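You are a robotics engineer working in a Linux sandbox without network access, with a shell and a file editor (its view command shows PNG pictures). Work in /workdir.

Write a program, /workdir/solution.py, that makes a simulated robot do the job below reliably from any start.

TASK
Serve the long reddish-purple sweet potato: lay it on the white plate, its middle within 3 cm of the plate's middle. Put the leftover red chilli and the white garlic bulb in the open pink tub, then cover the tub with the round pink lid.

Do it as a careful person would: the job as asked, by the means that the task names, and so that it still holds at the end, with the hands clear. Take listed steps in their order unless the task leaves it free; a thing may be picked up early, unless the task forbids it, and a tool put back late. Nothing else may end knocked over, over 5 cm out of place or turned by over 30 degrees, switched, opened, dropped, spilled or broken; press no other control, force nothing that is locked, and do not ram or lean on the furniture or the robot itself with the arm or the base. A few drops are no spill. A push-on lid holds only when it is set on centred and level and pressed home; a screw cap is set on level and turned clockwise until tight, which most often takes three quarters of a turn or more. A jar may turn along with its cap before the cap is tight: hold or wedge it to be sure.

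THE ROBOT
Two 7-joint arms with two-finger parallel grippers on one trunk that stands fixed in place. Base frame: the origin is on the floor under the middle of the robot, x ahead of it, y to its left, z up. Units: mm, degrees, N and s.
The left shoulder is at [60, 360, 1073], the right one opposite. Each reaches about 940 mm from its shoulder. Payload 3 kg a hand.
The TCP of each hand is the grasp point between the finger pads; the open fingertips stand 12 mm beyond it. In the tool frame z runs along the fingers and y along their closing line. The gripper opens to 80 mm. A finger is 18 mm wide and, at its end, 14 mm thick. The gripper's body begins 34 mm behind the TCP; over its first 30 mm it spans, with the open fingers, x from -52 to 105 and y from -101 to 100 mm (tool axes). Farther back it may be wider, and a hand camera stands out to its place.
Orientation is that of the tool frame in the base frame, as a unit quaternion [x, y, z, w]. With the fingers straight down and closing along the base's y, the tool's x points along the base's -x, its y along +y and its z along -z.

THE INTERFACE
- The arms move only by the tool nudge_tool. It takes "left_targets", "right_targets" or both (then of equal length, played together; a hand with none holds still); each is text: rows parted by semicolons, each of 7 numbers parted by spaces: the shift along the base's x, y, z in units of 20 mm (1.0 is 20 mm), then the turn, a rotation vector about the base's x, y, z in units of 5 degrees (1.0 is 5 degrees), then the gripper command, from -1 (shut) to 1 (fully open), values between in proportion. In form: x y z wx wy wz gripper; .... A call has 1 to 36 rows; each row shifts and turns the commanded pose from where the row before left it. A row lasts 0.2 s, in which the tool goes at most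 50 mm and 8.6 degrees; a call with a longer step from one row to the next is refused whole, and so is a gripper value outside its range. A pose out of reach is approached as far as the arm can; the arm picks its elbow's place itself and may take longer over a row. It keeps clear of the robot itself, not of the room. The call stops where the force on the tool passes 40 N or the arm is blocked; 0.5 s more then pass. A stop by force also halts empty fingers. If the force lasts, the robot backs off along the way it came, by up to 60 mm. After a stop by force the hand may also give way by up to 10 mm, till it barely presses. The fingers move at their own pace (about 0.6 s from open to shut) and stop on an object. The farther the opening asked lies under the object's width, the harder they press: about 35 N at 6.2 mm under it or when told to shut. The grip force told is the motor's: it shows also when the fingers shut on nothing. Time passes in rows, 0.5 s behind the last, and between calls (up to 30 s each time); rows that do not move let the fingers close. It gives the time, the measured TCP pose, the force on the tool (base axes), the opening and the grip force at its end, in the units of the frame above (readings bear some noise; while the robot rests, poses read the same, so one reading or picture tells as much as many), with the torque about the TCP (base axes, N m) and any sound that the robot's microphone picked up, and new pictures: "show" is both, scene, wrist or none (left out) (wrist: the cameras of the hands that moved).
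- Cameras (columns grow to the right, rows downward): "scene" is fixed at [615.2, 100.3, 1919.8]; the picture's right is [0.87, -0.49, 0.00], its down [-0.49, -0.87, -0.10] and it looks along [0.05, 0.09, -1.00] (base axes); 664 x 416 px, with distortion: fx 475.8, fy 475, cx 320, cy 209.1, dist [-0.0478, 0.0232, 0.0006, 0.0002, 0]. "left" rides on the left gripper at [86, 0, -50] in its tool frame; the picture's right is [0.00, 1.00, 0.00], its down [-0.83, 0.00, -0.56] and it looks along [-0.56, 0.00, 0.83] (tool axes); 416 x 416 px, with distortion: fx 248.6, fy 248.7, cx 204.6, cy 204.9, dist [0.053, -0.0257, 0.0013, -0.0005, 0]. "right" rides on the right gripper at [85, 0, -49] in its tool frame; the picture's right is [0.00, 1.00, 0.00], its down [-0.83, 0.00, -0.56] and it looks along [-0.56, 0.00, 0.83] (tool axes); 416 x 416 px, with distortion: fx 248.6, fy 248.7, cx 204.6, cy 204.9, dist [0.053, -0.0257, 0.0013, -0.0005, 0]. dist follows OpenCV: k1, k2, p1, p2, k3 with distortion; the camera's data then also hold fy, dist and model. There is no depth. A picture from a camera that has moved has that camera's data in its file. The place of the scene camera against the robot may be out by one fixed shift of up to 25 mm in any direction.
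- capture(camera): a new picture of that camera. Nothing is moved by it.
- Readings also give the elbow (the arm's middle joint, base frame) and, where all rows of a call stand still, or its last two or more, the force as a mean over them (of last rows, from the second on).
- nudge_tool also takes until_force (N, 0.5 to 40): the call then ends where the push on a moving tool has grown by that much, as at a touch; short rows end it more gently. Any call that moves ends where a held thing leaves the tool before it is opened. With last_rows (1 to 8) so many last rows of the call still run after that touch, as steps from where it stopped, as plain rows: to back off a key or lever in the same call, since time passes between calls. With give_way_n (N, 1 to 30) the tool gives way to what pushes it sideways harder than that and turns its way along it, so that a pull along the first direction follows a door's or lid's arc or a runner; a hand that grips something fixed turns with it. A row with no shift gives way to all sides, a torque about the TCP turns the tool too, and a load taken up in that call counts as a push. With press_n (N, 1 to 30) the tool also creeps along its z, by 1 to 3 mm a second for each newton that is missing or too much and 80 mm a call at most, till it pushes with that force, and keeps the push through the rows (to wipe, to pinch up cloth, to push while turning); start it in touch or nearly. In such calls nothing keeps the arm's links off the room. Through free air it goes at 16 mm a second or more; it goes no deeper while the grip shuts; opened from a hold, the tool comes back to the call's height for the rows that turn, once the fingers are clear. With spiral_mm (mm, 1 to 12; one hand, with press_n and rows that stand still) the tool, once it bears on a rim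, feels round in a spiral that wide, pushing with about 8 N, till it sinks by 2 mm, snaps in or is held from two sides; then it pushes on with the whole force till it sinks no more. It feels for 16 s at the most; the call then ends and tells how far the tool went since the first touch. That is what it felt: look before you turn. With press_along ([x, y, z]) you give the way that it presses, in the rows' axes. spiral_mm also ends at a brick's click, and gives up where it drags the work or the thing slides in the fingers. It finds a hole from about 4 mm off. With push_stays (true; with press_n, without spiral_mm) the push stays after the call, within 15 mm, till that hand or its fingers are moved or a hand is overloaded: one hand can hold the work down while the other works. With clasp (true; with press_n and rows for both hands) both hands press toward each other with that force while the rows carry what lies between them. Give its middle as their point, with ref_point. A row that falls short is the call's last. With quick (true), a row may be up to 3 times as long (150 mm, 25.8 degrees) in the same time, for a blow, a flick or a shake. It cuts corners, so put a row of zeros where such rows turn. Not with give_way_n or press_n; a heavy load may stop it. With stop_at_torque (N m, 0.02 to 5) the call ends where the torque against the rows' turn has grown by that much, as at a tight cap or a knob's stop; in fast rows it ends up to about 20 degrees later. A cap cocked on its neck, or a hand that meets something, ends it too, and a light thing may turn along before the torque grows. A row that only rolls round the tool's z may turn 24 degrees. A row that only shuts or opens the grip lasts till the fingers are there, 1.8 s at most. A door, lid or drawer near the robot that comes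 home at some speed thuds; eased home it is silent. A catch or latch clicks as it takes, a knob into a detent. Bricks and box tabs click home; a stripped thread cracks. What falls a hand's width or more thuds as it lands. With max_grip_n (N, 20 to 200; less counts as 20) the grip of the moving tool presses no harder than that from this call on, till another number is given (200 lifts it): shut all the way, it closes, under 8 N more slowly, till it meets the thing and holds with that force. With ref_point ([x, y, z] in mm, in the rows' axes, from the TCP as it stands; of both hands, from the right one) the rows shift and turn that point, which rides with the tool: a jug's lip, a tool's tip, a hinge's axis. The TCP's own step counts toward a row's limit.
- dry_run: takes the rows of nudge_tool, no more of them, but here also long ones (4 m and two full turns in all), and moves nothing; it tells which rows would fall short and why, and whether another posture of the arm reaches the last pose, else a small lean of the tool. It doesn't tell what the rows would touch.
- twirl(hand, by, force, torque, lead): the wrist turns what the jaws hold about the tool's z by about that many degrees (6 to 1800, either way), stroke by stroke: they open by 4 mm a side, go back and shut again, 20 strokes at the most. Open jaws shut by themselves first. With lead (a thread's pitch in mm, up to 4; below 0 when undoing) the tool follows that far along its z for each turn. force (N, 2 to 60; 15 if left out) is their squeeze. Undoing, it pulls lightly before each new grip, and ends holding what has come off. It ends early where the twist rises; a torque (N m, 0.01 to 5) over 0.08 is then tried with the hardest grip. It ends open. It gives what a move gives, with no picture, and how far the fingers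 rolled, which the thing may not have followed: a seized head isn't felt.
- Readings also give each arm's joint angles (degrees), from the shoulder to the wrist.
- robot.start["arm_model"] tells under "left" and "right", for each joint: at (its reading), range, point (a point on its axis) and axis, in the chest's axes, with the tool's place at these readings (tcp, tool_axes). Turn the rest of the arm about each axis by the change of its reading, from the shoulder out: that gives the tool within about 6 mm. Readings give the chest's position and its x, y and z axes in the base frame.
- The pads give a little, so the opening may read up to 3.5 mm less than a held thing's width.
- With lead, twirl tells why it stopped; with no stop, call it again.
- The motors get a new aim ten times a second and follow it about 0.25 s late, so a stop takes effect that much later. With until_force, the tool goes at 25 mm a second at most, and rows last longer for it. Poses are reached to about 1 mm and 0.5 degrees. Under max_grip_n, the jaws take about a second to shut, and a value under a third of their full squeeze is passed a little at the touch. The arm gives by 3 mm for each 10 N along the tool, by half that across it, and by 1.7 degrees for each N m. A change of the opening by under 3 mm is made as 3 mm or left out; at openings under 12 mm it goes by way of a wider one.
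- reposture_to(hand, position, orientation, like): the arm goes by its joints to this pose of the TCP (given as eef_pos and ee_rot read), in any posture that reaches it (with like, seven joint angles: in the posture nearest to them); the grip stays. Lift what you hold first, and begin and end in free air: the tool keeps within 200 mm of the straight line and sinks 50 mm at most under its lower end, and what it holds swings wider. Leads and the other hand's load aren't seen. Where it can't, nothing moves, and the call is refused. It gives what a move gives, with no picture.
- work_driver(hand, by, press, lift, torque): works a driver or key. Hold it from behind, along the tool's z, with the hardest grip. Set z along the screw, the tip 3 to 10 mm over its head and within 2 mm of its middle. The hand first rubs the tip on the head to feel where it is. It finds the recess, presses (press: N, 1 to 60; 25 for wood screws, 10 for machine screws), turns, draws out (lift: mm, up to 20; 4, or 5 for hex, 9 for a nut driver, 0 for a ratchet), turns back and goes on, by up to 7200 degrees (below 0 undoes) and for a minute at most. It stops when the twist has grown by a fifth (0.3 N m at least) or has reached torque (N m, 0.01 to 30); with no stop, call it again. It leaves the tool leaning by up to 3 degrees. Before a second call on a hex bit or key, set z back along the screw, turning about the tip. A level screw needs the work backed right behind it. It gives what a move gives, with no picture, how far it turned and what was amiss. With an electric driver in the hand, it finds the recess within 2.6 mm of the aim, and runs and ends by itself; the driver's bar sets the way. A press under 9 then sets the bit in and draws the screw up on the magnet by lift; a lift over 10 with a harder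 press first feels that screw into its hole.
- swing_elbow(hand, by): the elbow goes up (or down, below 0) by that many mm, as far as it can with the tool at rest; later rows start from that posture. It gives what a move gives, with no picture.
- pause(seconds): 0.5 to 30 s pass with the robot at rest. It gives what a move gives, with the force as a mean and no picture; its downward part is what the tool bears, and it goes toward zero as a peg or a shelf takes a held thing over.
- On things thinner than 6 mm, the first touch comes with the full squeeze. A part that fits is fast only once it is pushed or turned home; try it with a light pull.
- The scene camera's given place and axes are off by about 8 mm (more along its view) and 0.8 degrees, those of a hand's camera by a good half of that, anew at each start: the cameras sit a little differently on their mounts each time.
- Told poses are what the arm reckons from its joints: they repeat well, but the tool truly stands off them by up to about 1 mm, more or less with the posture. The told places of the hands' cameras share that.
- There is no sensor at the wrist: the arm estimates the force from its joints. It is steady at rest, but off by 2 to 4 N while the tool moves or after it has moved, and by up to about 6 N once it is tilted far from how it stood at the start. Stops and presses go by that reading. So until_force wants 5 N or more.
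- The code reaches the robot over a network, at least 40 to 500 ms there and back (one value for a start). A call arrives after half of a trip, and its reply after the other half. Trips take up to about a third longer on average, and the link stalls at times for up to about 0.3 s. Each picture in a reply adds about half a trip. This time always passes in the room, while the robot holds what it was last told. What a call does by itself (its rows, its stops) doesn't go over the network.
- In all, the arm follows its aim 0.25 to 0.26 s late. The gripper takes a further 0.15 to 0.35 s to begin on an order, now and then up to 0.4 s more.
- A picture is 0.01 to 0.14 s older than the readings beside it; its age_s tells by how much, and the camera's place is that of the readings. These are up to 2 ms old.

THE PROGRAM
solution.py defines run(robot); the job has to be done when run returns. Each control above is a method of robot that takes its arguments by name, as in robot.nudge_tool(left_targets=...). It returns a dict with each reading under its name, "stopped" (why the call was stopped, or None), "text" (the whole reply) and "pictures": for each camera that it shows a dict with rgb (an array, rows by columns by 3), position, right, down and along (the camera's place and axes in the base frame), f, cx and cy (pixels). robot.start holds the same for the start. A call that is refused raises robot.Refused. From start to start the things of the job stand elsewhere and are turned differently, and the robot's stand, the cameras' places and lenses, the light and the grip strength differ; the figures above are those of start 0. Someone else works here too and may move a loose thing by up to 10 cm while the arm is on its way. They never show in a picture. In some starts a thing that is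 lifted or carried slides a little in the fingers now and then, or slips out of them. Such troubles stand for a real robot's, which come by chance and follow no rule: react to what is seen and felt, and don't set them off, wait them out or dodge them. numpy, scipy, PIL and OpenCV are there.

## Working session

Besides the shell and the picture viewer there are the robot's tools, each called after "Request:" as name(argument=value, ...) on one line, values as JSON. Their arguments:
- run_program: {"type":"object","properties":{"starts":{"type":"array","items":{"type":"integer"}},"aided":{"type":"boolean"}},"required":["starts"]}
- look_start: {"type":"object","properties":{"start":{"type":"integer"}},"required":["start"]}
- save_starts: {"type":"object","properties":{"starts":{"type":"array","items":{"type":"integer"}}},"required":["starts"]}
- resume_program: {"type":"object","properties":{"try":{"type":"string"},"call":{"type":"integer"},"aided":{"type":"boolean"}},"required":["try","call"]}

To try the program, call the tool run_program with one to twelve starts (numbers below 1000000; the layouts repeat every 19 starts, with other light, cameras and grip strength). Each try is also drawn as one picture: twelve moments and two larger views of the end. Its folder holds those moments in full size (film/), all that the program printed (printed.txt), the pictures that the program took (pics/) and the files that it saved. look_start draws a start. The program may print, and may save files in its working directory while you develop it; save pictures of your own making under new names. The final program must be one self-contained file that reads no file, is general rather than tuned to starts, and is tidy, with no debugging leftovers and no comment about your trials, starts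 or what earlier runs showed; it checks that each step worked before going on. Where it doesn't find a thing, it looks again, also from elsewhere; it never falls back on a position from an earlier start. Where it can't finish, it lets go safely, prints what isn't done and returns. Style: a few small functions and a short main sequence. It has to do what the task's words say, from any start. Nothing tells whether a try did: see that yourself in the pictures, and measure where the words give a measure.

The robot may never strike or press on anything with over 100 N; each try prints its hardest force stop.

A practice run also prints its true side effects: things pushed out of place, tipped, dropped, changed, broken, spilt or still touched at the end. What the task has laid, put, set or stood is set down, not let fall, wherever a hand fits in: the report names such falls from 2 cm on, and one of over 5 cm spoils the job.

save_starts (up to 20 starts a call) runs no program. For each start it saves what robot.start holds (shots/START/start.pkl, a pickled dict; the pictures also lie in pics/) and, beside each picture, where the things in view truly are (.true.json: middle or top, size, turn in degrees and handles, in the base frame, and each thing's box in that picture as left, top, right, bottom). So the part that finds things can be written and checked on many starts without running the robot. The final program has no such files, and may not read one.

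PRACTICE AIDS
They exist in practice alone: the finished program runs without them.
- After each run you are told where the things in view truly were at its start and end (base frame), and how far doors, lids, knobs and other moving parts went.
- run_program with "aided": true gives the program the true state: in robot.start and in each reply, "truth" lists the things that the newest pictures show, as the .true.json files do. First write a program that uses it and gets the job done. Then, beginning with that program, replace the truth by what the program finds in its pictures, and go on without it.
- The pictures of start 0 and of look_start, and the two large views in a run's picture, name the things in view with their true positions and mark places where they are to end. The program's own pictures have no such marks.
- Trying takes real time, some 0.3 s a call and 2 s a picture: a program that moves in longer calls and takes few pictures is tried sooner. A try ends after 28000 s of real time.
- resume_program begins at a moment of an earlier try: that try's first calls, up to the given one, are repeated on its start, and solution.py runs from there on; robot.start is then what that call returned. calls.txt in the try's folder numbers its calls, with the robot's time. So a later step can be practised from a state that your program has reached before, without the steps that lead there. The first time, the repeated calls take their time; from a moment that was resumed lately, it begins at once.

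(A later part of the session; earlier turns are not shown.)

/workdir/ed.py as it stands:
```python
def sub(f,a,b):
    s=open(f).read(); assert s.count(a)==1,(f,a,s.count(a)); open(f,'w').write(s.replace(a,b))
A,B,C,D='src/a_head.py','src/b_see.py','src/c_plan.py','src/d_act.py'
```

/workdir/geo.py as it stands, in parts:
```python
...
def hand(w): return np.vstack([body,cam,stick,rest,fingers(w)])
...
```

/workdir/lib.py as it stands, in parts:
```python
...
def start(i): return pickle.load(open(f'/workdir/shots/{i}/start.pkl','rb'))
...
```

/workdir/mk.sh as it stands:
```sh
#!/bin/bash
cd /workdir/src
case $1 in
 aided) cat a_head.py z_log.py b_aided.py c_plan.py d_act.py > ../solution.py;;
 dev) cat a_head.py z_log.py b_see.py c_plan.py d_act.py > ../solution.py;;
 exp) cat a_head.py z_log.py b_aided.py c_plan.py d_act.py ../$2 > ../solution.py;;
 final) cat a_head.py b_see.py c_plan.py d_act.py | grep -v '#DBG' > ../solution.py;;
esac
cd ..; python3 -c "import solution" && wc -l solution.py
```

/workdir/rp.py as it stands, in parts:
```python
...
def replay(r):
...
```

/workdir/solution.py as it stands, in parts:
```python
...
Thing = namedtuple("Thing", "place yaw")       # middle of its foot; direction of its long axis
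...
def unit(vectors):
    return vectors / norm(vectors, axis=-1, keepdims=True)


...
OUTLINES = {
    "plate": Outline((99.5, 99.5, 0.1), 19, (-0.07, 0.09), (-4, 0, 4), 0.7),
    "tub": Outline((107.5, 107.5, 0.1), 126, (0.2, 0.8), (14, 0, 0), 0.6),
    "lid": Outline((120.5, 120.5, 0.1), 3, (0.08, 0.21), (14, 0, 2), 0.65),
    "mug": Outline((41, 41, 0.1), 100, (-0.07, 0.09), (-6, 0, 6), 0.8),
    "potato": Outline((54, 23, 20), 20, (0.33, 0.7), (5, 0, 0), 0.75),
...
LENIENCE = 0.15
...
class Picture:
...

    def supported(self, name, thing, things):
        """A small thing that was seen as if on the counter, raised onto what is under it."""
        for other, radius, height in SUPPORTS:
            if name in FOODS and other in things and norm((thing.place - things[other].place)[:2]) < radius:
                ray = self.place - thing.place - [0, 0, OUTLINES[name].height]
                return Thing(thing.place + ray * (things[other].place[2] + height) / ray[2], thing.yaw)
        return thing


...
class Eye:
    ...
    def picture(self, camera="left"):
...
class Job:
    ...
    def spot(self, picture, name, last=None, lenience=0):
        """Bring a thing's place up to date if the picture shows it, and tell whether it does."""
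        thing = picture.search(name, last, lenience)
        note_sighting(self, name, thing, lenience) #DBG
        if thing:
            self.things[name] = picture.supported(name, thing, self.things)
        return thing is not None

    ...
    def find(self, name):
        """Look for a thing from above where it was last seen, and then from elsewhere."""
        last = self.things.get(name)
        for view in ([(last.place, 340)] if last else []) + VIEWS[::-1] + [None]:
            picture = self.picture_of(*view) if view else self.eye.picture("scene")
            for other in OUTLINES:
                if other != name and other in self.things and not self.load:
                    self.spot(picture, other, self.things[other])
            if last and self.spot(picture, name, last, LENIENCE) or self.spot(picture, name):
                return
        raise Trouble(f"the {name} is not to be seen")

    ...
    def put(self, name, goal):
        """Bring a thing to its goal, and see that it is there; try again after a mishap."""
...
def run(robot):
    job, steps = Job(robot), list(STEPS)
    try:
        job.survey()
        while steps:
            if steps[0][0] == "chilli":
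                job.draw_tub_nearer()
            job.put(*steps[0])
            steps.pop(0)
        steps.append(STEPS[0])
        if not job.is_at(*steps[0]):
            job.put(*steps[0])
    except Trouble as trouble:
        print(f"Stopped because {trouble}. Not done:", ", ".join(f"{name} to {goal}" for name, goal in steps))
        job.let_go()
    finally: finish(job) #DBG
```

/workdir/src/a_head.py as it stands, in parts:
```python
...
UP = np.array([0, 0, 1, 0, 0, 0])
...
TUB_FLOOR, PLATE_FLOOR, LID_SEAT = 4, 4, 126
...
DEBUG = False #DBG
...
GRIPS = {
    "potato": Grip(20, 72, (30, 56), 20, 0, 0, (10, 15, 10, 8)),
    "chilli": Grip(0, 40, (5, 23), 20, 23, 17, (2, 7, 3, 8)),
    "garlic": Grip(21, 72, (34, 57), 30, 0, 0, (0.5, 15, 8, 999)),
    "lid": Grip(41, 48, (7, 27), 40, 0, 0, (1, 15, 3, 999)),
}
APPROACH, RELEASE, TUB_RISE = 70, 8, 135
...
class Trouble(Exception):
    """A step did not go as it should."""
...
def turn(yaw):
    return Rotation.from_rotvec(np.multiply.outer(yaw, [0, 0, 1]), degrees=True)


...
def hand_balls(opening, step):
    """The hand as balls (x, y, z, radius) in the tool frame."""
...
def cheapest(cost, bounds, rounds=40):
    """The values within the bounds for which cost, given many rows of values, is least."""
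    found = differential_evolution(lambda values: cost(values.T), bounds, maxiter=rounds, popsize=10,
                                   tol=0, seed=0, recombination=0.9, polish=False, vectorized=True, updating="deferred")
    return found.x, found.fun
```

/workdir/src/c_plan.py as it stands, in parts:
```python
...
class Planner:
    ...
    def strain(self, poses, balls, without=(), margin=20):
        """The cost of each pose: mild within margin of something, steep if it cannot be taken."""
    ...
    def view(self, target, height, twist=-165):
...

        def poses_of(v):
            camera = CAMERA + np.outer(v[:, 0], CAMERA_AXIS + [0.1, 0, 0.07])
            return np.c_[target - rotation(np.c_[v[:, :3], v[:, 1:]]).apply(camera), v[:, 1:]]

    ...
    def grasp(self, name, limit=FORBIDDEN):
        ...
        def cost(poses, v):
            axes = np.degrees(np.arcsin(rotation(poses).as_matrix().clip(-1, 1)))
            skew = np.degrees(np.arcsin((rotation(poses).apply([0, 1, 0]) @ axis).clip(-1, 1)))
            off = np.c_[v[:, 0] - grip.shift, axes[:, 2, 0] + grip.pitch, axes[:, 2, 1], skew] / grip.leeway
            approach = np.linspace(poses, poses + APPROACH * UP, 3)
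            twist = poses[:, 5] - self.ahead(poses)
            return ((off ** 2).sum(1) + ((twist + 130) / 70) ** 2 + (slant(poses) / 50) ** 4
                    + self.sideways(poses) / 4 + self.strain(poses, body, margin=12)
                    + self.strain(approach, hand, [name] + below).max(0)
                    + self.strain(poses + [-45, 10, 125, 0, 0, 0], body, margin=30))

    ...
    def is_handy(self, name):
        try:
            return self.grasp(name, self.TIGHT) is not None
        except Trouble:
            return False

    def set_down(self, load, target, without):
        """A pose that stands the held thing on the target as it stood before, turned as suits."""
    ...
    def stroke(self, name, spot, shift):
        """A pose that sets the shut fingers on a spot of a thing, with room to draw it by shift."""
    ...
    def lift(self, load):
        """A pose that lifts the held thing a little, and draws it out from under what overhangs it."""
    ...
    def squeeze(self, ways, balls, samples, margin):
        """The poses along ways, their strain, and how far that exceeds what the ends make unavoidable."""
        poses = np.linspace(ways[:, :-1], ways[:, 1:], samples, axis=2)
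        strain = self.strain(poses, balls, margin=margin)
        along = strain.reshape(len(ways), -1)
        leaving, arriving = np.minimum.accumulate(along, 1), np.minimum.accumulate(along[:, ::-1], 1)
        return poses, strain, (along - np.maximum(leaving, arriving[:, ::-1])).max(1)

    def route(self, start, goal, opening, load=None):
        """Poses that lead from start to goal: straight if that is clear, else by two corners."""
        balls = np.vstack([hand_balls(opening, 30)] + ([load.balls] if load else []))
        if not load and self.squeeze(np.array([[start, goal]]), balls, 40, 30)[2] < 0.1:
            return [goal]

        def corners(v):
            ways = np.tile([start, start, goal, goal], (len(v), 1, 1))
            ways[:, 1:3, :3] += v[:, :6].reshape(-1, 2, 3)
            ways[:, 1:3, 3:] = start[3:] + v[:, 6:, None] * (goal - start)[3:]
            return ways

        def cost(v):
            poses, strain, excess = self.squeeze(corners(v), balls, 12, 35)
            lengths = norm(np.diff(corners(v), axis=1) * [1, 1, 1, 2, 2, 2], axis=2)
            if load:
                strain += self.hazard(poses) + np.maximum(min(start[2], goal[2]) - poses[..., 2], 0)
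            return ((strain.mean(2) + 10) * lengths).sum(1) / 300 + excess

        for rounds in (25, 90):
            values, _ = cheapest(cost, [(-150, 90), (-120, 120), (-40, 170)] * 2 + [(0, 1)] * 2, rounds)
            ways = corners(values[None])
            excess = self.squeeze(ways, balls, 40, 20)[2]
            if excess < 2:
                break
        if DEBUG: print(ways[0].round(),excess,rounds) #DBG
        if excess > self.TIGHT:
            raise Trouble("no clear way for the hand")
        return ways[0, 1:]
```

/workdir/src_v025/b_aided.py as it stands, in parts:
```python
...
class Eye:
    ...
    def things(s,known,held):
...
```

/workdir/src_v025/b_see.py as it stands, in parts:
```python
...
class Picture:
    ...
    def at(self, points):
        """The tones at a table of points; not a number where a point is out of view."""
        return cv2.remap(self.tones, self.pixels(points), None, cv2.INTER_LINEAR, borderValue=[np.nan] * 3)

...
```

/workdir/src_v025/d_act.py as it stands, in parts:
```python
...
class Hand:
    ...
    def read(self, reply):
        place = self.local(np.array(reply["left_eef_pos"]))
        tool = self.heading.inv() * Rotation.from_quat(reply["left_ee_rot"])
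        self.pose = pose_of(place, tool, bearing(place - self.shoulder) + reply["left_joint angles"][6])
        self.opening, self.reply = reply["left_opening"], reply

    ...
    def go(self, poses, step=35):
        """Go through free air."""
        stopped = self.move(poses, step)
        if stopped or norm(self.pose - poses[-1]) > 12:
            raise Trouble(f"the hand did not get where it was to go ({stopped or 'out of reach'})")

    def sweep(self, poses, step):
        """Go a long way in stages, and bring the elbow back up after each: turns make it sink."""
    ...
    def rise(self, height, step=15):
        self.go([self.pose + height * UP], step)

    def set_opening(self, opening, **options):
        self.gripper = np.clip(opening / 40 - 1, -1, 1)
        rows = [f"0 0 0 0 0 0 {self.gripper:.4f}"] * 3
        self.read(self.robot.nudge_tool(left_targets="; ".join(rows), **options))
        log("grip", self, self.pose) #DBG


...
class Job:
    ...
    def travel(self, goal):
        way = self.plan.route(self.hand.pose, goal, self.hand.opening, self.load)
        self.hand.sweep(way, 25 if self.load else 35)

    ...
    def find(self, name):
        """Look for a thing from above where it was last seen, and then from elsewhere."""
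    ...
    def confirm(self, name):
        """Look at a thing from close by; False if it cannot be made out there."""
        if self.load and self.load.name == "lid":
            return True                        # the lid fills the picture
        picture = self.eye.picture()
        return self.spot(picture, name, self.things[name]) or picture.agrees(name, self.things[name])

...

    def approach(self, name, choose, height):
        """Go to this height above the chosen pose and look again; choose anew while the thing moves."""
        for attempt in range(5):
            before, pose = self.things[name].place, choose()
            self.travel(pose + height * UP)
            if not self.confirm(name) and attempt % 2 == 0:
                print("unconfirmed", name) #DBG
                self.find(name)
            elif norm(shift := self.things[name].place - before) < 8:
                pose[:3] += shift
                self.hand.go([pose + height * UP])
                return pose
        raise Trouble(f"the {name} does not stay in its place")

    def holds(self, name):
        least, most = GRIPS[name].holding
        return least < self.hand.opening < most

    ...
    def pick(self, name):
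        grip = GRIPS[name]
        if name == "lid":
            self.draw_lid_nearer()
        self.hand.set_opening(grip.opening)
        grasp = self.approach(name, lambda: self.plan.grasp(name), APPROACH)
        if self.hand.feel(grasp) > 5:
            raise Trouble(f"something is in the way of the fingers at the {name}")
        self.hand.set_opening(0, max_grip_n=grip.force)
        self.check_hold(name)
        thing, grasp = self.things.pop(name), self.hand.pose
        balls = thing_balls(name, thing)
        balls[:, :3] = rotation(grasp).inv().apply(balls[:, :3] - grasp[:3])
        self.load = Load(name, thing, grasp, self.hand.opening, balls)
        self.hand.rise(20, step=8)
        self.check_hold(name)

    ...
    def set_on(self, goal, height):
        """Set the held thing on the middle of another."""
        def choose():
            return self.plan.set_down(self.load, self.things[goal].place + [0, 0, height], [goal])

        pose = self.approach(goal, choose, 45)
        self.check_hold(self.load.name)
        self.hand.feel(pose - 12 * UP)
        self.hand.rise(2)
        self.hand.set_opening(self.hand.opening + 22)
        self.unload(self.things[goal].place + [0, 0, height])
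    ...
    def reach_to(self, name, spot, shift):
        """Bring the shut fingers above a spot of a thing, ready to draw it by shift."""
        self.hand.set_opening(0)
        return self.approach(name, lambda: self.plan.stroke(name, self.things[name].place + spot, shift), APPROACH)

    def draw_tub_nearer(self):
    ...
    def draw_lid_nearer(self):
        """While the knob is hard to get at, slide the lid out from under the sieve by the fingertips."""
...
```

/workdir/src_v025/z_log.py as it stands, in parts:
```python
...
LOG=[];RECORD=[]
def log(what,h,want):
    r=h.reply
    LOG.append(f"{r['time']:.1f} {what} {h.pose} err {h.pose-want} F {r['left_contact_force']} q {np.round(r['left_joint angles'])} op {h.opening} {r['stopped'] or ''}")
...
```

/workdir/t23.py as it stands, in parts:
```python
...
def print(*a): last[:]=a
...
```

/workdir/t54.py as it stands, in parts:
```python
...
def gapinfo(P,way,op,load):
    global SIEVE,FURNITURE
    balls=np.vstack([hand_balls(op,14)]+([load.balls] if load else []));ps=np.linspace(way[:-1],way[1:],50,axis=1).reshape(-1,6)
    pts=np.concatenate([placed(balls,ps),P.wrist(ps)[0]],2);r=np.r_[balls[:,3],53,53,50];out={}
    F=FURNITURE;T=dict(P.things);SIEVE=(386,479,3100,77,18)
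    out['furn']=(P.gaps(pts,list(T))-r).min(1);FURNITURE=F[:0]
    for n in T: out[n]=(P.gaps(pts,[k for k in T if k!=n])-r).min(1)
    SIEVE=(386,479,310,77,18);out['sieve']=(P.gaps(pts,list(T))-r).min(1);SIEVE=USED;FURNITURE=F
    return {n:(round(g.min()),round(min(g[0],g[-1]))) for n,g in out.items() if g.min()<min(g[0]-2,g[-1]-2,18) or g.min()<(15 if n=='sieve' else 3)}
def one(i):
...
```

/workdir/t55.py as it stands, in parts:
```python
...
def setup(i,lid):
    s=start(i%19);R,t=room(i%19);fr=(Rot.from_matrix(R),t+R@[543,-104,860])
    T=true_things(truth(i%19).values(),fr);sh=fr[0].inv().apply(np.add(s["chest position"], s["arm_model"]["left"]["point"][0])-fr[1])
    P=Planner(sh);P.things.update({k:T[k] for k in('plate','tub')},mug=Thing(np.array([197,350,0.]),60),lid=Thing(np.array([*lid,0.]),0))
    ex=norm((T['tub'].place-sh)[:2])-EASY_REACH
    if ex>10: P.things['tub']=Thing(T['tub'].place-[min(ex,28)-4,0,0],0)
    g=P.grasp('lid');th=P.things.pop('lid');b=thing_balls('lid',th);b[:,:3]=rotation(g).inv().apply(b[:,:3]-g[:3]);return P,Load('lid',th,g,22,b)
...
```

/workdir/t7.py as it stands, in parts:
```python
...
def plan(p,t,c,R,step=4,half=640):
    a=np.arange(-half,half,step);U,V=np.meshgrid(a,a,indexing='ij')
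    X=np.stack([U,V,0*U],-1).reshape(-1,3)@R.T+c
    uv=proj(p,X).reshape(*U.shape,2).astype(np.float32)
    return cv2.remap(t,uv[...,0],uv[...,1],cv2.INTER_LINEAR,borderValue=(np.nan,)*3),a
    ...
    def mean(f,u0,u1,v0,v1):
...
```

```bash
cd /workdir; python3 - <<'E'
exec(open('ed.py').read())
sub(C,"""            ways[:, 1:3, 3:] = start[3:] + v[:, 6:, None] * (goal - start)[3:]
""","""            ways[:, 1:3, 3:] = start[3:] + v[:, 6:8, None] * (goal - start)[3:]
            ways[:, 1, 3:5] += v[:, 8:]
""")
sub(C,"""            values, _ = cheapest(cost, [(-150, 90), (-120, 120), (-40, 170)] * 2 + [(0, 1)] * 2, rounds)
""","""            values, _ = cheapest(cost, bounds, rounds)
""")
sub(C,"""        for rounds in (25, 90):""","""        bounds = [(-120, 60), (-90, 90), (-30, 160)] * 2 + [(0, 1)] * 2 + [(-15, 15)] * 2
        for rounds in (25, 90):""")
sub(C,"""                    + self.strain(poses + [-45, 10, 125, 0, 0, 0], body, margin=30))""","""                    + self.strain(poses + onward[:, None], body, margin=20).sum(0))""")
sub(C,"""
        def poses_of(v):
            poses = np.c_[0 * v[:, :3], v[:, 1:]]""","""        onward = np.array([[-45, 10, 125, 0, 0, 0]])
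        if name == "lid":
            above_tub = self.things["tub"].place - thing.place + [0, 0, LID_SEAT + APPROACH]
            onward = np.vstack([onward, np.r_[above_tub, 0, 0, 0]])

        def poses_of(v):
            poses = np.c_[0 * v[:, :3], v[:, 1:]]""")
E
cat > t56.py <<'E'
exec(open('t55.py').read().split("if __name__")[0]);DEBUG=False
def one(c):
    t=time.process_time()
    try:
        P,L=setup(*c);P.things['lid']=L.thing;h=P.is_handy('lid');P.things.pop('lid');a=P.lift(L);p=P.set_down(L,P.things['tub'].place+[0,0,126],['tub'])+45*UP
        w=P.route(a,p,22,L);return f'{c} {h} {L.grasp} {a[:2]} {w[0]} {w[1]} {gapinfo(P,np.vstack([L.grasp,a,w]),22,L)} {time.process_time()-t:.0f}s'
    except Trouble as e: return f'{c} {e}'
with mp.Pool(2) as pool:
    for r in pool.imap(one,[(1,(417,369)),(1,(420,372)),(1,(398,379)),(5,(417,369)),(4,(417,369)),(6,(417,369)),(8,(417,369)),(12,(417,369)),(10,(352,364)),(4,(346,424)),(1,(346,424)),(1,(365,403)),(5,(381,431)),(1,(381,431)),(4,(470,350)),(12,(480,330))]): print(r,flush=True)
E
sed -i "s/18) or g.min()<(15 if n=='sieve' else 3)}/25) or g.min()<(25 if n=='sieve' else 3)}/" t54.py
export OMP_NUM_THREADS=1 OPENBLAS_NUM_THREADS=1; python3 t56.py src
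cat > t57.py <<'E'
exec(open('rp.py').read())
for f in sorted(glob.glob('runs/02[25]*/log.txt')):
    L=open(f).read().split('\n');print(f[5:16],[re.sub(' +',' ',l)[5:].replace(' 0. ] ','').replace('moved','m') for l in L if l.startswith('   tub')][-4:],[re.sub(' +',' ',l) for l in L if l.startswith('   lid')][-1:])
E
python3 t57.py
```

```text
(1, (417, 369)) True [ 415.  369.   41.   35.   -4. -186.] [416. 375.] [ 332.  388.  202.   45.    8. -191.] [ 315.  249.  229.   34.   -8. -192.] {'tub': (13, 16), 'sieve': (21, 49)} 14s
(1, (420, 372)) True [ 418.  372.   41.   36.   -4. -187.] [419. 376.] [ 331.  388.  203.   46.    9. -190.] [ 318.  249.  229.   35.   -8. -194.] {'tub': (14, 19), 'mug': (2, 2), 'sieve': (22, 50)} 14s
(1, (398, 379)) True [ 398.  379.   41.   34.   -4. -193.] [398. 379.] [ 340.  388.  202.   49.    6. -193.] [ 308.  248.  231.   33.   -6. -196.] {'tub': (11, 19), 'sieve': (18, 55)} 13s
(5, (417, 369)) True [417. 369.  41.  24.  16.  36.] [418. 373.] [338. 400. 202.  39.  26.  32.] [341. 245. 220.  24.  15.  36.] {'mug': (15, 22), 'sieve': (24, 70)} 5s
(4, (417, 369)) True [417. 369.  41.  23.  16.  37.] [418. 373.] [334. 398. 201.  33.  29.  36.] [324. 225. 228.  26.   8.  19.] {'tub': (15, 20), 'mug': (15, 26)} 4s
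(6, (417, 369)) True [417. 369.  41.  23.  16.  37.] [418. 373.] [341. 399. 199.  37.  28.  36.] [327. 248. 234.  26.   3.   8.] {'tub': (16, 20), 'mug': (16, 27)} 14s
(8, (417, 369)) True [417. 369.  41.  23.  16.  37.] [418. 373.] [340. 401. 197.  35.  29.  36.] [326. 236. 246.  27.  -4.  -6.] {'tub': (15, 20), 'mug': (15, 28), 'sieve': (24, 63)} 5s
(12, (417, 369)) True [417. 369.  41.  23.  16.  37.] [418. 373.] [330. 403. 207.  32.  28.  36.] [339. 185. 214.  26.  -1.   1.] {'tub': (16, 20), 'mug': (14, 26), 'sieve': (23, 69)} 4s
(10, (352, 364)) no clear way for the hand
(4, (346, 424)) True [346. 424.  41.  26. -10. -23.] [374. 424.] [344. 511. 151.  41. -19. -23.] [261. 249. 231.  26. -10. -23.] {'mug': (-9, -9), 'sieve': (22, 56)} 13s
(1, (346, 424)) True [346. 424.  41.  25.  -8. -19.] [373. 425.] [348. 513. 141.  38. -23. -19.] [236. 249. 232.  25.  -8. -19.] {'mug': (-9, -9), 'sieve': (22, 55)} 13s
(1, (365, 403)) True [365. 403.  41.  33. -10. -24.] [380. 399.] [355. 489. 147.  48. -25. -24.] [246. 249. 241.  33. -10. -24.] {'mug': (3, 3), 'sieve': (21, 56)} 13s
(5, (381, 431)) True [380. 431.  41.  35.  -3.  -3.] [384. 433.] [346. 518. 152.  48. -18.  -4.] [281. 223. 229.  34. -10. -14.] {} 5s
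(1, (381, 431)) True [380. 431.  41.  35.  -3.  -2.] [384. 434.] [343. 519. 152.  49. -19.  -7.] [274. 245. 231.  34.  -9. -13.] {} 5s
(4, (470, 350)) True [ 470.  350.   41.   34.   10. -150.] [465. 354.] [ 433.  372.  182.   43.   12. -150.] [ 364.  245.  225.   35.    3. -162.] {'sieve': (14, 67)} 14s
(12, (480, 330)) True [ 480.  330.   41.   35.   12. -140.] [482. 335.] [ 485.  337.  210.   50.   26. -141.] [ 317.  245.  249.   36.    5. -151.] {'sieve': (22, 54)} 5s
022_start39 ['[338.5 159.0 m 1.7', '[314.5 157.30 m 24.1', '[315.5 159.3-0 m 2.3', '[314.5 157.30 m 2.3'] [' lid [315.6 157.6 126. ] 0 moved 1.1']
022_start40 ['[340.3 156.10 m 1.9', '[317.6 154.50 m 22.7', '[316.6 154.7-0 m 1.0', '[316. 153.50 m 1.4'] [' lid [316.4 154. 126. ] 0 moved 0.7']
022_start46 ['[334.2 159.50 m 0.0', '[333.5 159.40 m 0.7', '[323.9 165.-0 m 11.1', '[322.6 166.0 m 1.7'] [' lid [322.3 158. 126. ] 0 moved 8.0']
022_start48 ['[338.1 157.50 m 3.0', '[341.3 161.-0 m 4.7', '[341.2 161.0 m 0.1', '[342.3 162.5-0 m 1.9'] [' lid [343.2 162.4 126. ] 0 moved 0.9']
022_start50 ['[344.5 157.20 m 0.0', '[339.5 159.0 m 5.3', '[340.6 160.5-0 m 1.8', '[341.9 162.6-0 m 2.4'] [' lid [341. 162.5 126. ] 0 moved 0.9']
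022_start53 [] [' lid [417.7 372.2 0. ] 0 moved 1.2']
025_start41 ['[338.9 158.40 m 0.5', '[317.5 156.60 m 21.5', '[317.9 158.50 m 1.9', '[318.4 157.70 m 0.9'] [' lid [318.3 158.9 126. ] 0 moved 1.2']
025_start42 ['[339.8 159.30 m 0.7', '[339.4 159.8-0 m 0.7', '[338.7 160.60 m 1.0', '[338.8 161.10 m 0.5'] [' lid [338.1 161. 126. ] 0 moved 0.8']
025_start43 ['[341.9 158.20 m 0.8', '[340.9 158.60 m 1.0', '[344.5 161.5-0 m 4.6', '[346.1 164.1-0 m 3.1'] [' lid [346.6 161.6 126. ] 0 moved 2.5']
025_start44 ['[339.5 159.4-0 m 0.8', '[338.3 159.50 m 1.2', '[338.9 160.80 m 1.4', '[341.1 163.2-0 m 3.2'] [' lid [340.7 158. 126. ] 0 moved 5.2']
025_start45 ['[339.7 158.60 m 0.9', '[315.3 156.80 m 24.4', '[315.6 159.40 m 2.6', '[316.5 157.70 m 2.0'] [' lid [317.4 156.8 126. ] 0 moved 1.3']
025_start47 ['[338.4 157.40 m 1.2', '[314.8 155.10 m 23.7', '[315. 155.4-0 m 0.3', '[315.7 153.30 m 2.2'] [' lid [316.8 152.3 126. ] -0 moved 1.5']
025_start49 ['[337. 158.40 m 1.3', '[341.9 163.3-0 m 6.9', '[341.9 163.30 m 0.0', '[341.7 163.60 m 0.4'] [' lid [339.9 161.5 126. ] 0 moved 2.8']
025_start51 ['[335.6 159.90 m 2.0', '[334.7 159.70 m 0.9', '[338.3 163.60 m 5.3', '[339.5 165.40 m 2.1'] [' lid [337.7 165.7 126. ] 0 moved 1.8']
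025_start52 ['[339.6 157.90 m 1.3', '[338.4 158.-0 m 1.2', '[340.2 159.50 m 2.3', '[340.2 160.20 m 0.7'] [' lid [338.7 161.5 126. ] 0 moved 2.0']
025_start53 ['[337. 159.70 m 1.2', '[336.7 158.60 m 1.2', '[336.2 158.80 m 0.6', '[334.1 159.40 m 2.2'] [' lid [330.7 160.3 126. ] 0 moved 3.6']
025_start54 ['[339.9 158.10 m 1.3', '[339.3 158.7-0 m 0.9', '[337.8 158.50 m 1.5', '[337.3 159.0 m 0.7'] [' lid [334.9 159.2 126. ] 0 moved 2.4']
025_start55 ['[338.2 161.1-0 m 1.0', '[337.3 161.-0 m 0.9', '[337.3 163.40 m 2.4', '[337.7 164.90 m 1.6'] [' lid [336.3 164.2 126. ] 0 moved 1.6']
```

```bash
cd /workdir; cat > t58.py <<'E'
exec(open('t55.py').read().split("if __name__")[0]);DEBUG=True
P,L=setup(10,(352,364));a=P.lift(L);p=P.set_down(L,P.things['tub'].place+[0,0,126],['tub'])+45*UP;print(L.grasp,a,p);P.TIGHT=1e9
w=P.route(a,p,22,L);print(gapinfo(P,np.vstack([a,w]),22,L));balls=np.vstack([hand_balls(22,30),L.balls])
print(P.squeeze(np.vstack([a,w])[None],balls,20,20)[1])
E
python3 t58.py src
```

```text
[(array([  -0.,   24.,   -5., -201.]), np.float64(14.7)), (array([  0.,  29., -20., -38.]), np.float64(28.9)), (array([ 0., 22.,  2., 40.]), np.float64(33.0))]
[(array([42.,  5.]), np.float64(15.1))]
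[(array([-12.]), np.float64(6.5))]
[ 352.  364.   41.   24.   -5. -201.] [ 393.  369.   61.   24.   -5. -201.] [ 337.  159.  212.   23.  -10. -213.]
[[ 393.  369.   61.   24.   -5. -201.]
 [ 315.  394.  215.   37.   -0. -201.]
 [ 297.  249.  202.   23.   -8. -207.]
 [ 337.  159.  212.   23.  -10. -213.]] [426.] 90
{'tub': (2, 9), 'mug': (-1, 35), 'sieve': (6, 23)}
[[[  6.   7.   8.   8.   9.  11.  12.  17.  17. 106. 188. 220.  17.  16.  11.   5.   2.   2.   2.   3.]
  [  3.   1.   0.   0.   0.   0.   0.   0.   0.   0.   0.   0.   0.   0.   0.   0.   0.   0.   0.   0.]
  [  0.   0.   0.   0.   0.   0.   0.   0.   0.   0.   0.   0.   0.   0.   0.   0.   0.   0.   2.   6.]]]
```

```bash
cd /workdir; python3 - <<'E'
exec(open('ed.py').read())
sub(C,"self.squeeze(corners(v), balls, 12, 35)","self.squeeze(corners(v), balls, samples, 35)")
sub(C,"for rounds in (25, 90):","for rounds, samples in (25, 12), (70, 26):")
sub(C,"if excess < 2:","if excess < 4:")
sub(C,"if excess > self.TIGHT:","if excess > self.FORBIDDEN:")
# approach keeps the opening and lets choose() move the thing
s=open(D).read();i=s.index('    def approach(');j=s.index('    def holds(')
s=s[:i]+'''    def approach(self, name, choose, height, opening=None):
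        """Go to this height above the chosen pose and look again; choose anew while the thing moves."""
        for attempt in range(5):
            pose, before = choose(), self.things[name].place
            if opening is not None:
                self.hand.set_opening(opening)
            self.travel(pose + height * UP)
            if not self.confirm(name) and attempt % 2 == 0:
                print("unconfirmed", name) #DBG
                self.find(name)
            elif norm(shift := self.things[name].place - before) < 8:
                pose[:3] += shift
                self.hand.go([pose + height * UP])
                return pose
        raise Trouble(f"the {name} does not stay in its place")

'''+s[j:];open(D,'w').write(s)
sub(D,'''        grip = GRIPS[name]
        if name == "lid":
            self.draw_lid_nearer()
        self.hand.set_opening(grip.opening)
        grasp = self.approach(name, lambda: self.plan.grasp(name), APPROACH)
''','''        def choose():
            if name == "lid":
                self.draw_lid_nearer()
            return self.plan.grasp(name)

        grip = GRIPS[name]
        grasp = self.approach(name, choose, APPROACH, grip.opening)
''')
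sub(D,"        self.hand.rise(20, step=8)\n","        self.hand.go([self.plan.lift(self.load)], step=8)\n")
sub(D,'''        self.hand.set_opening(0)
        return self.approach(name, lambda: self.plan.stroke(name, self.things[name].place + spot, shift), APPROACH)
''','''        def choose():
            return self.plan.stroke(name, self.things[name].place + spot, shift)

        return self.approach(name, choose, APPROACH, opening=0)
''')
sub(D,"        self.hand.sweep(way, 25","        LOG.append(f' ROUTE {way.round().tolist()}') #DBG\n        self.hand.sweep(way, 25")
E
export OMP_NUM_THREADS=1 OPENBLAS_NUM_THREADS=1; python3 t56.py src
cat > t59.py <<'E'
exec(open('rp.py').read());np.set_printoptions(precision=2)
for f in sorted(glob.glob('runs/02[0125]*/log.txt')):
    r=f.split('/')[1];L=open(f).read().split('\n');k=None
    for l in L:
        if l.startswith(' PIC'): n=int(l.split()[1])
        m=re.match(r'   lid \[([^\]]*126\. *)\]',l)
        if m and k is None: k=n;lid=np.array(m[1].split(),float)
    if k is None: continue
    P=replay(r)[k];o=[]
    for R in (124,127):
        t=P.at(lid+turn(np.arange(0,360,3)).apply([R,0,3])[None])[0,:,0];o+=[np.isnan(t).mean()]+[(t>x).mean() for x in (.15,.2,.25,.3)]
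    print(r,np.array(o),P.place.round(),np.median(P.at(lid+turn(np.arange(0,360,3)).apply([100,0,10])[None])[0,:,0]).round(2))
E
python3 t59.py
```

```text
(1, (417, 369)) True [ 415.  369.   41.   35.   -4. -186.] [416. 375.] [ 328.  390.  201.   46.    6. -192.] [ 305.  233.  213.   35.   -6. -189.] {'tub': (11, 16), 'sieve': (19, 49)} 5s
(1, (420, 372)) True [ 418.  372.   41.   36.   -4. -187.] [419. 376.] [ 328.  389.  202.   43.    8. -191.] [ 285.  230.  227.   36.   -6. -191.] {'tub': (13, 19), 'mug': (2, 2), 'sieve': (21, 50)} 5s
(1, (398, 379)) True [ 398.  379.   41.   34.   -4. -193.] [398. 379.] [ 341.  388.  200.   49.    5. -193.] [ 314.  247.  230.   33.   -6. -196.] {'tub': (10, 19), 'sieve': (18, 55)} 19s
(5, (417, 369)) True [417. 369.  41.  24.  16.  36.] [418. 373.] [338. 400. 202.  39.  26.  32.] [341. 245. 220.  24.  15.  36.] {'mug': (15, 22), 'sieve': (24, 70)} 5s
(4, (417, 369)) True [417. 369.  41.  23.  16.  37.] [418. 373.] [334. 398. 201.  33.  29.  36.] [324. 225. 228.  26.   8.  19.] {'tub': (15, 20), 'mug': (15, 26)} 5s
(6, (417, 369)) True [417. 369.  41.  23.  16.  37.] [418. 373.] [325. 399. 206.  24.  28.  33.] [342. 208. 223.  26.  -2.  -1.] {'tub': (14, 20), 'mug': (14, 27), 'sieve': (23, 69)} 5s
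(8, (417, 369)) True [417. 369.  41.  23.  16.  37.] [418. 373.] [340. 401. 197.  35.  29.  36.] [326. 236. 246.  27.  -4.  -6.] {'tub': (15, 20), 'mug': (15, 28), 'sieve': (24, 63)} 5s
(12, (417, 369)) True [417. 369.  41.  23.  16.  37.] [418. 373.] [330. 403. 207.  32.  28.  36.] [339. 185. 214.  26.  -1.   1.] {'tub': (16, 20), 'mug': (14, 26), 'sieve': (23, 69)} 4s
(10, (352, 364)) True [ 352.  364.   41.   24.   -5. -201.] [393. 369.] [ 336.  393.  182.   38.   -4. -201.] [ 282.  241.  228.   24.   -6. -203.] {'tub': (0, 0), 'mug': (-4, -4), 'sieve': (8, 68)} 18s
(4, (346, 424)) True [346. 424.  41.  26. -10. -23.] [374. 424.] [343. 508. 151.  41. -20. -23.] [263. 247. 228.  26. -10. -23.] {'mug': (-9, -9), 'sieve': (22, 56)} 5s
(1, (346, 424)) True [346. 424.  41.  25.  -8. -19.] [373. 425.] [350. 497. 143.  37. -22. -19.] [254. 243. 220.  25.  -8. -19.] {'tub': (24, 45), 'mug': (-9, -9), 'sieve': (19, 55)} 4s
(1, (365, 403)) True [365. 403.  41.  33. -10. -24.] [380. 399.] [354. 489. 146.  48. -25. -24.] [251. 248. 252.  33. -10. -24.] {'mug': (3, 3), 'sieve': (21, 56)} 19s
(5, (381, 431)) True [380. 431.  41.  35.  -3.  -3.] [384. 433.] [346. 518. 152.  48. -18.  -4.] [281. 223. 229.  34. -10. -14.] {} 4s
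(1, (381, 431)) True [380. 431.  41.  35.  -3.  -2.] [384. 434.] [343. 519. 152.  49. -19.  -7.] [274. 245. 231.  34.  -9. -13.] {} 4s
(4, (470, 350)) True [ 470.  350.   41.   34.   10. -150.] [465. 354.] [ 418.  371.  189.   37.   20. -150.] [ 349.  244.  226.   35.    5. -159.] {'sieve': (14, 67)} 17s
(12, (480, 330)) True [ 480.  330.   41.   35.   12. -140.] [482. 335.] [ 485.  337.  210.   50.   26. -141.] [ 317.  245.  249.   36.    5. -151.] {'sieve': (22, 54)} 4s
020_start19 [0.   0.01 0.   0.   0.   0.   0.   0.   0.   0.  ] [268. 178. 467.] 0.14
020_start30 [0.   0.03 0.   0.   0.   0.   0.   0.   0.   0.  ] [269. 183. 467.] 0.16
021_start20 [0.   0.02 0.   0.   0.   0.   0.02 0.   0.   0.  ] [261. 181. 465.] 0.15
021_start21 [0.   0.   0.   0.   0.   0.   0.01 0.   0.   0.  ] [266. 177. 457.] 0.15
021_start23 [0.   0.07 0.01 0.   0.   0.   0.01 0.   0.   0.  ] [270. 193. 460.] 0.15
021_start25 [0.   0.08 0.03 0.   0.   0.   0.04 0.   0.   0.  ] [270. 184. 454.] 0.15
021_start29 [0.   0.08 0.02 0.   0.   0.   0.   0.   0.   0.  ] [267. 189. 461.] 0.15
021_start31 [0.   0.06 0.02 0.   0.   0.   0.02 0.   0.   0.  ] [263. 183. 462.] 0.15
021_start36 [0.   0.05 0.01 0.   0.   0.   0.   0.   0.   0.  ] [270. 192. 463.] 0.15
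022_start39 [0.   0.04 0.   0.   0.   0.   0.   0.   0.   0.  ] [266. 178. 460.] 0.15
022_start40 [0.   0.02 0.   0.   0.   0.   0.02 0.   0.   0.  ] [262. 174. 461.] 0.15
022_start46 [0.   0.03 0.   0.   0.   0.   0.   0.   0.   0.  ] [266. 186. 465.] 0.15
022_start48 [0.   0.07 0.   0.   0.   0.   0.   0.   0.   0.  ] [271. 194. 456.] 0.15
022_start50 [0.   0.06 0.01 0.   0.   0.   0.02 0.   0.   0.  ] [270. 190. 462.] 0.15
025_start41 [0.   0.04 0.   0.   0.   0.   0.   0.   0.   0.  ] [264. 181. 455.] 0.14
025_start42 [0.   0.22 0.18 0.12 0.02 0.   0.16 0.07 0.   0.  ] [266. 189. 464.] 0.15
025_start43 [0.   0.07 0.02 0.   0.   0.   0.01 0.   0.   0.  ] [272. 188. 461.] 0.15
025_start44 [0.   0.03 0.   0.   0.   0.   0.   0.   0.   0.  ] [269. 185. 455.] 0.15
025_start45 [0.   0.05 0.   0.   0.   0.   0.01 0.   0.   0.  ] [266. 187. 467.] 0.16
025_start47 [0.   0.02 0.   0.   0.   0.   0.   0.   0.   0.  ] [267. 176. 453.] 0.15
025_start49 [0.   0.07 0.01 0.   0.   0.   0.   0.   0.   0.  ] [267. 179. 463.] 0.15
025_start51 [0.   0.07 0.03 0.   0.   0.   0.02 0.   0.   0.  ] [273. 192. 469.] 0.15
025_start52 [0.   0.07 0.03 0.   0.   0.   0.01 0.   0.   0.  ] [268. 180. 462.] 0.15
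025_start53 [0.   0.02 0.   0.   0.   0.   0.   0.   0.   0.  ] [270. 184. 459.] 0.15
025_start54 [0.   0.04 0.   0.   0.   0.   0.   0.   0.   0.  ] [267. 189. 466.] 0.15
025_start55 [0.   0.06 0.   0.   0.   0.   0.   0.   0.   0.  ] [272. 196. 462.] 0.15
```

```bash
cd /workdir; python3 - <<'E'
exec(open('ed.py').read())
sub(B,'''    def supported(self''','''    def tub_beside(self, lid):
        """The tub, if from above its mouth shows beside the lid that lies on it; else None."""
        spokes, radii = turn(np.arange(0, 360, 3)).apply([1, 0, 0]), np.arange(124, 220)
        red = self.at(lid.place + spokes[:, None] * radii[:, None] + [0, 0, 3])[..., 0] > 0.2
        widths = red.cumprod(axis=1).sum(1)
        if lid.place[2] and norm((self.place - lid.place)[:2]) < 120 and (widths > 0).mean() > 0.08:
            shift = unit(widths @ spokes) * (radii[0] + widths.max() - OUTLINES["tub"].half[0])
            return Thing(lid.place * [1, 1, 0] + shift, 0)
        return None

    def supported(self''')
sub(D,'''            if last and self.spot(picture, name, last, LENIENCE) or self.spot(picture, name):
                return
''','''            if last and self.spot(picture, name, last, LENIENCE) or self.spot(picture, name):
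                return picture
''')
sub(D,'and then from elsewhere."""','then from elsewhere; returns the picture."""')
sub(D,'''        self.find(name)
        return norm((self''','''        picture = self.find(name)
        if name == "lid":
            self.things["tub"] = picture.tub_beside(self.things["lid"]) or self.things["tub"]
        return norm((self''')
E
cat > t60.py <<'E'
exec(open('rp.py').read())
print(replay('025_start42')[19].tub_beside(Thing(np.array([338.1,161,126]),0)))
E
python3 t60.py; ./mk.sh dev
python3 - <<'E'
s=open('/workdir/solution.py').read()
# experiment only: spoil the tub's known place just before the lid is taken
s=s.replace('''            job.put(*steps[0])
            steps.pop(0)''','''            if steps[0][0] == "lid":
                job.things["tub"] = Thing(job.things["tub"].place + [[12, 28, 0], [-30, -8, 0], [25, 0, 0]][int(robot.start["left_eef_pos"][2]) % 3], 0); print("spoiled", job.things["tub"])
            job.put(*steps[0])
            steps.pop(0)''')
open('/workdir/solution.py','w').write(s)
E
```

```text
Thing(place=array([333.6, 140. ,   0. ]), yaw=0)
1005 solution.py
```

Request:
run_program(starts=[42,39,46], aided=false)

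```text
start 42: the program crashed; ended at 19 s after 3 calls; force stops 0; side effects: none; picture: runs/026_start42/film.png
truly, at the start (base frame, mm): sweet potato middle [585.0, 373.0, 880.0], turned 1.0 degrees; plate middle [560.0, 80.0, 871.0], turned -90.0 degrees; chilli middle [502.0, 287.0, 867.0], turned -90.0 degrees; washing tub middle [780.0, 55.0, 923.0], turned -90.0 degrees; garlic middle [725.0, 403.0, 882.0], turned 1.0 degrees; tub lid middle [860.0, 265.0, 882.0], turned -90.0 degrees; sieve middle [827.0, 375.0, 1182.0], turned -90.0 degrees; mug middle [650.0, 263.0, 910.0], turned 60.0 degrees
truly, at the end (base frame, mm): sweet potato middle [585.0, 373.0, 880.0], turned 1.0 degrees; plate middle [560.0, 80.0, 871.0], turned -90.0 degrees; chilli middle [502.0, 287.0, 867.0], turned -90.0 degrees; washing tub middle [780.0, 55.0, 923.0], turned -90.0 degrees; garlic middle [725.0, 403.0, 882.0], turned 1.0 degrees; tub lid middle [860.0, 265.0, 882.0], turned -90.0 degrees; sieve middle [827.0, 375.0, 1182.0], turned -90.0 degrees; mug middle [650.0, 263.0, 910.0], turned 60.0 degrees; fridge freezer door middle [508.0, -568.0, 1265.0], turned to 0.0 degrees (shut 0.0, open 112.0)
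truly, parts that move: fridge freezer door turns from 0 (shut) to 112 (open) degrees: 0 at the start, 0 to 0 on the way, 0 at the end
Traceback (most recent call last):
  File "solution.py", line 993, in run
    job.survey()
    ~~~~~~~~~~^^
  File "solution.py", line 804, in survey
    pictures = [self.eye.picture("scene")] + [self.picture_of(*view) for view in VIEWS]
                                              ~~~~~~~~~~~~~~~^^^^^^^
  File "solution.py", line 779, in picture_of
    self.travel(self.plan.view(*view))
    ~~~~~~~~~~~^^^^^^^^^^^^^^^^^^^^^^^
  File "solution.py", line 775, in travel
    LOG.append(f' ROUTE {way.round().tolist()}') #DBG
                         ^^^^^^^^^
AttributeError: 'list' object has no attribute 'round'. Did you mean: 'count'?

start 39: the program crashed; ended at 18 s after 3 calls; force stops 0; side effects: none; picture: runs/026_start39/film.png
truly, at the start (base frame, mm): sweet potato middle [636.0, 386.0, 880.0], turned 1.0 degrees; plate middle [660.0, 80.0, 871.0], turned -90.0 degrees; chilli middle [589.0, 257.0, 867.0], turned 62.0 degrees; washing tub middle [880.0, 55.0, 923.0], turned -90.0 degrees; garlic middle [783.0, 396.0, 882.0], turned -133.0 degrees; tub lid middle [960.0, 265.0, 882.0], turned -90.0 degrees; sieve middle [927.0, 375.0, 1182.0], turned -90.0 degrees; mug middle [750.0, 263.0, 910.0], turned 60.0 degrees
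truly, at the end (base frame, mm): sweet potato middle [636.0, 386.0, 880.0], turned 1.0 degrees; plate middle [660.0, 80.0, 871.0], turned -90.0 degrees; chilli middle [589.0, 257.0, 867.0], turned 62.0 degrees; washing tub middle [880.0, 55.0, 923.0], turned -90.0 degrees; garlic middle [783.0, 396.0, 882.0], turned -133.0 degrees; tub lid middle [960.0, 265.0, 882.0], turned -90.0 degrees; sieve middle [927.0, 375.0, 1182.0], turned -90.0 degrees; mug middle [750.0, 263.0, 910.0], turned 60.0 degrees
Traceback (most recent call last):
  File "solution.py", line 993, in run
    job.survey()
    ~~~~~~~~~~^^
  File "solution.py", line 804, in survey
    pictures = [self.eye.picture("scene")] + [self.picture_of(*view) for view in VIEWS]
                                              ~~~~~~~~~~~~~~~^^^^^^^
  File "solution.py", line 779, in picture_of
    self.travel(self.plan.view(*view))
    ~~~~~~~~~~~^^^^^^^^^^^^^^^^^^^^^^^
  File "solution.py", line 775, in travel
    LOG.append(f' ROUTE {way.round().tolist()}') #DBG
                         ^^^^^^^^^
AttributeError: 'list' object has no attribute 'round'. Did you mean: 'count'?

start 46: the program crashed; ended at 25 s after 6 calls; force stops 0; side effects: none; picture: runs/026_start46/film.png
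truly, at the start (base frame, mm): sweet potato middle [178.0, 743.0, 880.0], turned 46.0 degrees; plate middle [375.0, 488.0, 871.0], turned -45.0 degrees; chilli middle [190.0, 626.0, 867.0], turned -27.0 degrees; washing tub middle [548.0, 626.0, 923.0], turned -45.0 degrees; garlic middle [262.0, 833.0, 882.0], turned 46.0 degrees; tub lid middle [456.0, 831.0, 882.0], turned -45.0 degrees; fridge freezer door middle [796.0, -7.0, 1265.0], turned to 0.0 degrees (shut 0.0, open 112.0); chopping board middle [683.0, 555.0, 1090.0], turned -135.0 degrees; mug middle [309.0, 682.0, 910.0], turned 105.0 degrees; sieve middle [354.0, 885.0, 1182.0], turned -45.0 degrees
truly, at the end (base frame, mm): sweet potato middle [178.0, 743.0, 880.0], turned 46.0 degrees; plate middle [375.0, 488.0, 871.0], turned -45.0 degrees; chilli middle [190.0, 626.0, 867.0], turned -27.0 degrees; washing tub middle [548.0, 626.0, 923.0], turned -45.0 degrees; garlic middle [262.0, 833.0, 882.0], turned 46.0 degrees; tub lid middle [456.0, 831.0, 882.0], turned -45.0 degrees; sieve middle [354.0, 885.0, 1182.0], turned -45.0 degrees; mug middle [309.0, 682.0, 910.0], turned 105.0 degrees; chopping board middle [683.0, 555.0, 1090.0], turned -135.0 degrees
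truly, parts that move: fridge freezer door turns from 0 (shut) to 112 (open) degrees: 0 at the start, 0 to 0 on the way, 0 at the end
Traceback (most recent call last):
  File "solution.py", line 993, in run
    job.survey()
    ~~~~~~~~~~^^
  File "solution.py", line 804, in survey
    pictures = [self.eye.picture("scene")] + [self.picture_of(*view) for view in VIEWS]
                                              ~~~~~~~~~~~~~~~^^^^^^^
  File "solution.py", line 779, in picture_of
    self.travel(self.plan.view(*view))
    ~~~~~~~~~~~^^^^^^^^^^^^^^^^^^^^^^^
  File "solution.py", line 775, in travel
    LOG.append(f' ROUTE {way.round().tolist()}') #DBG
                         ^^^^^^^^^
AttributeError: 'list' object has no attribute 'round'. Did you mean: 'count'?
```

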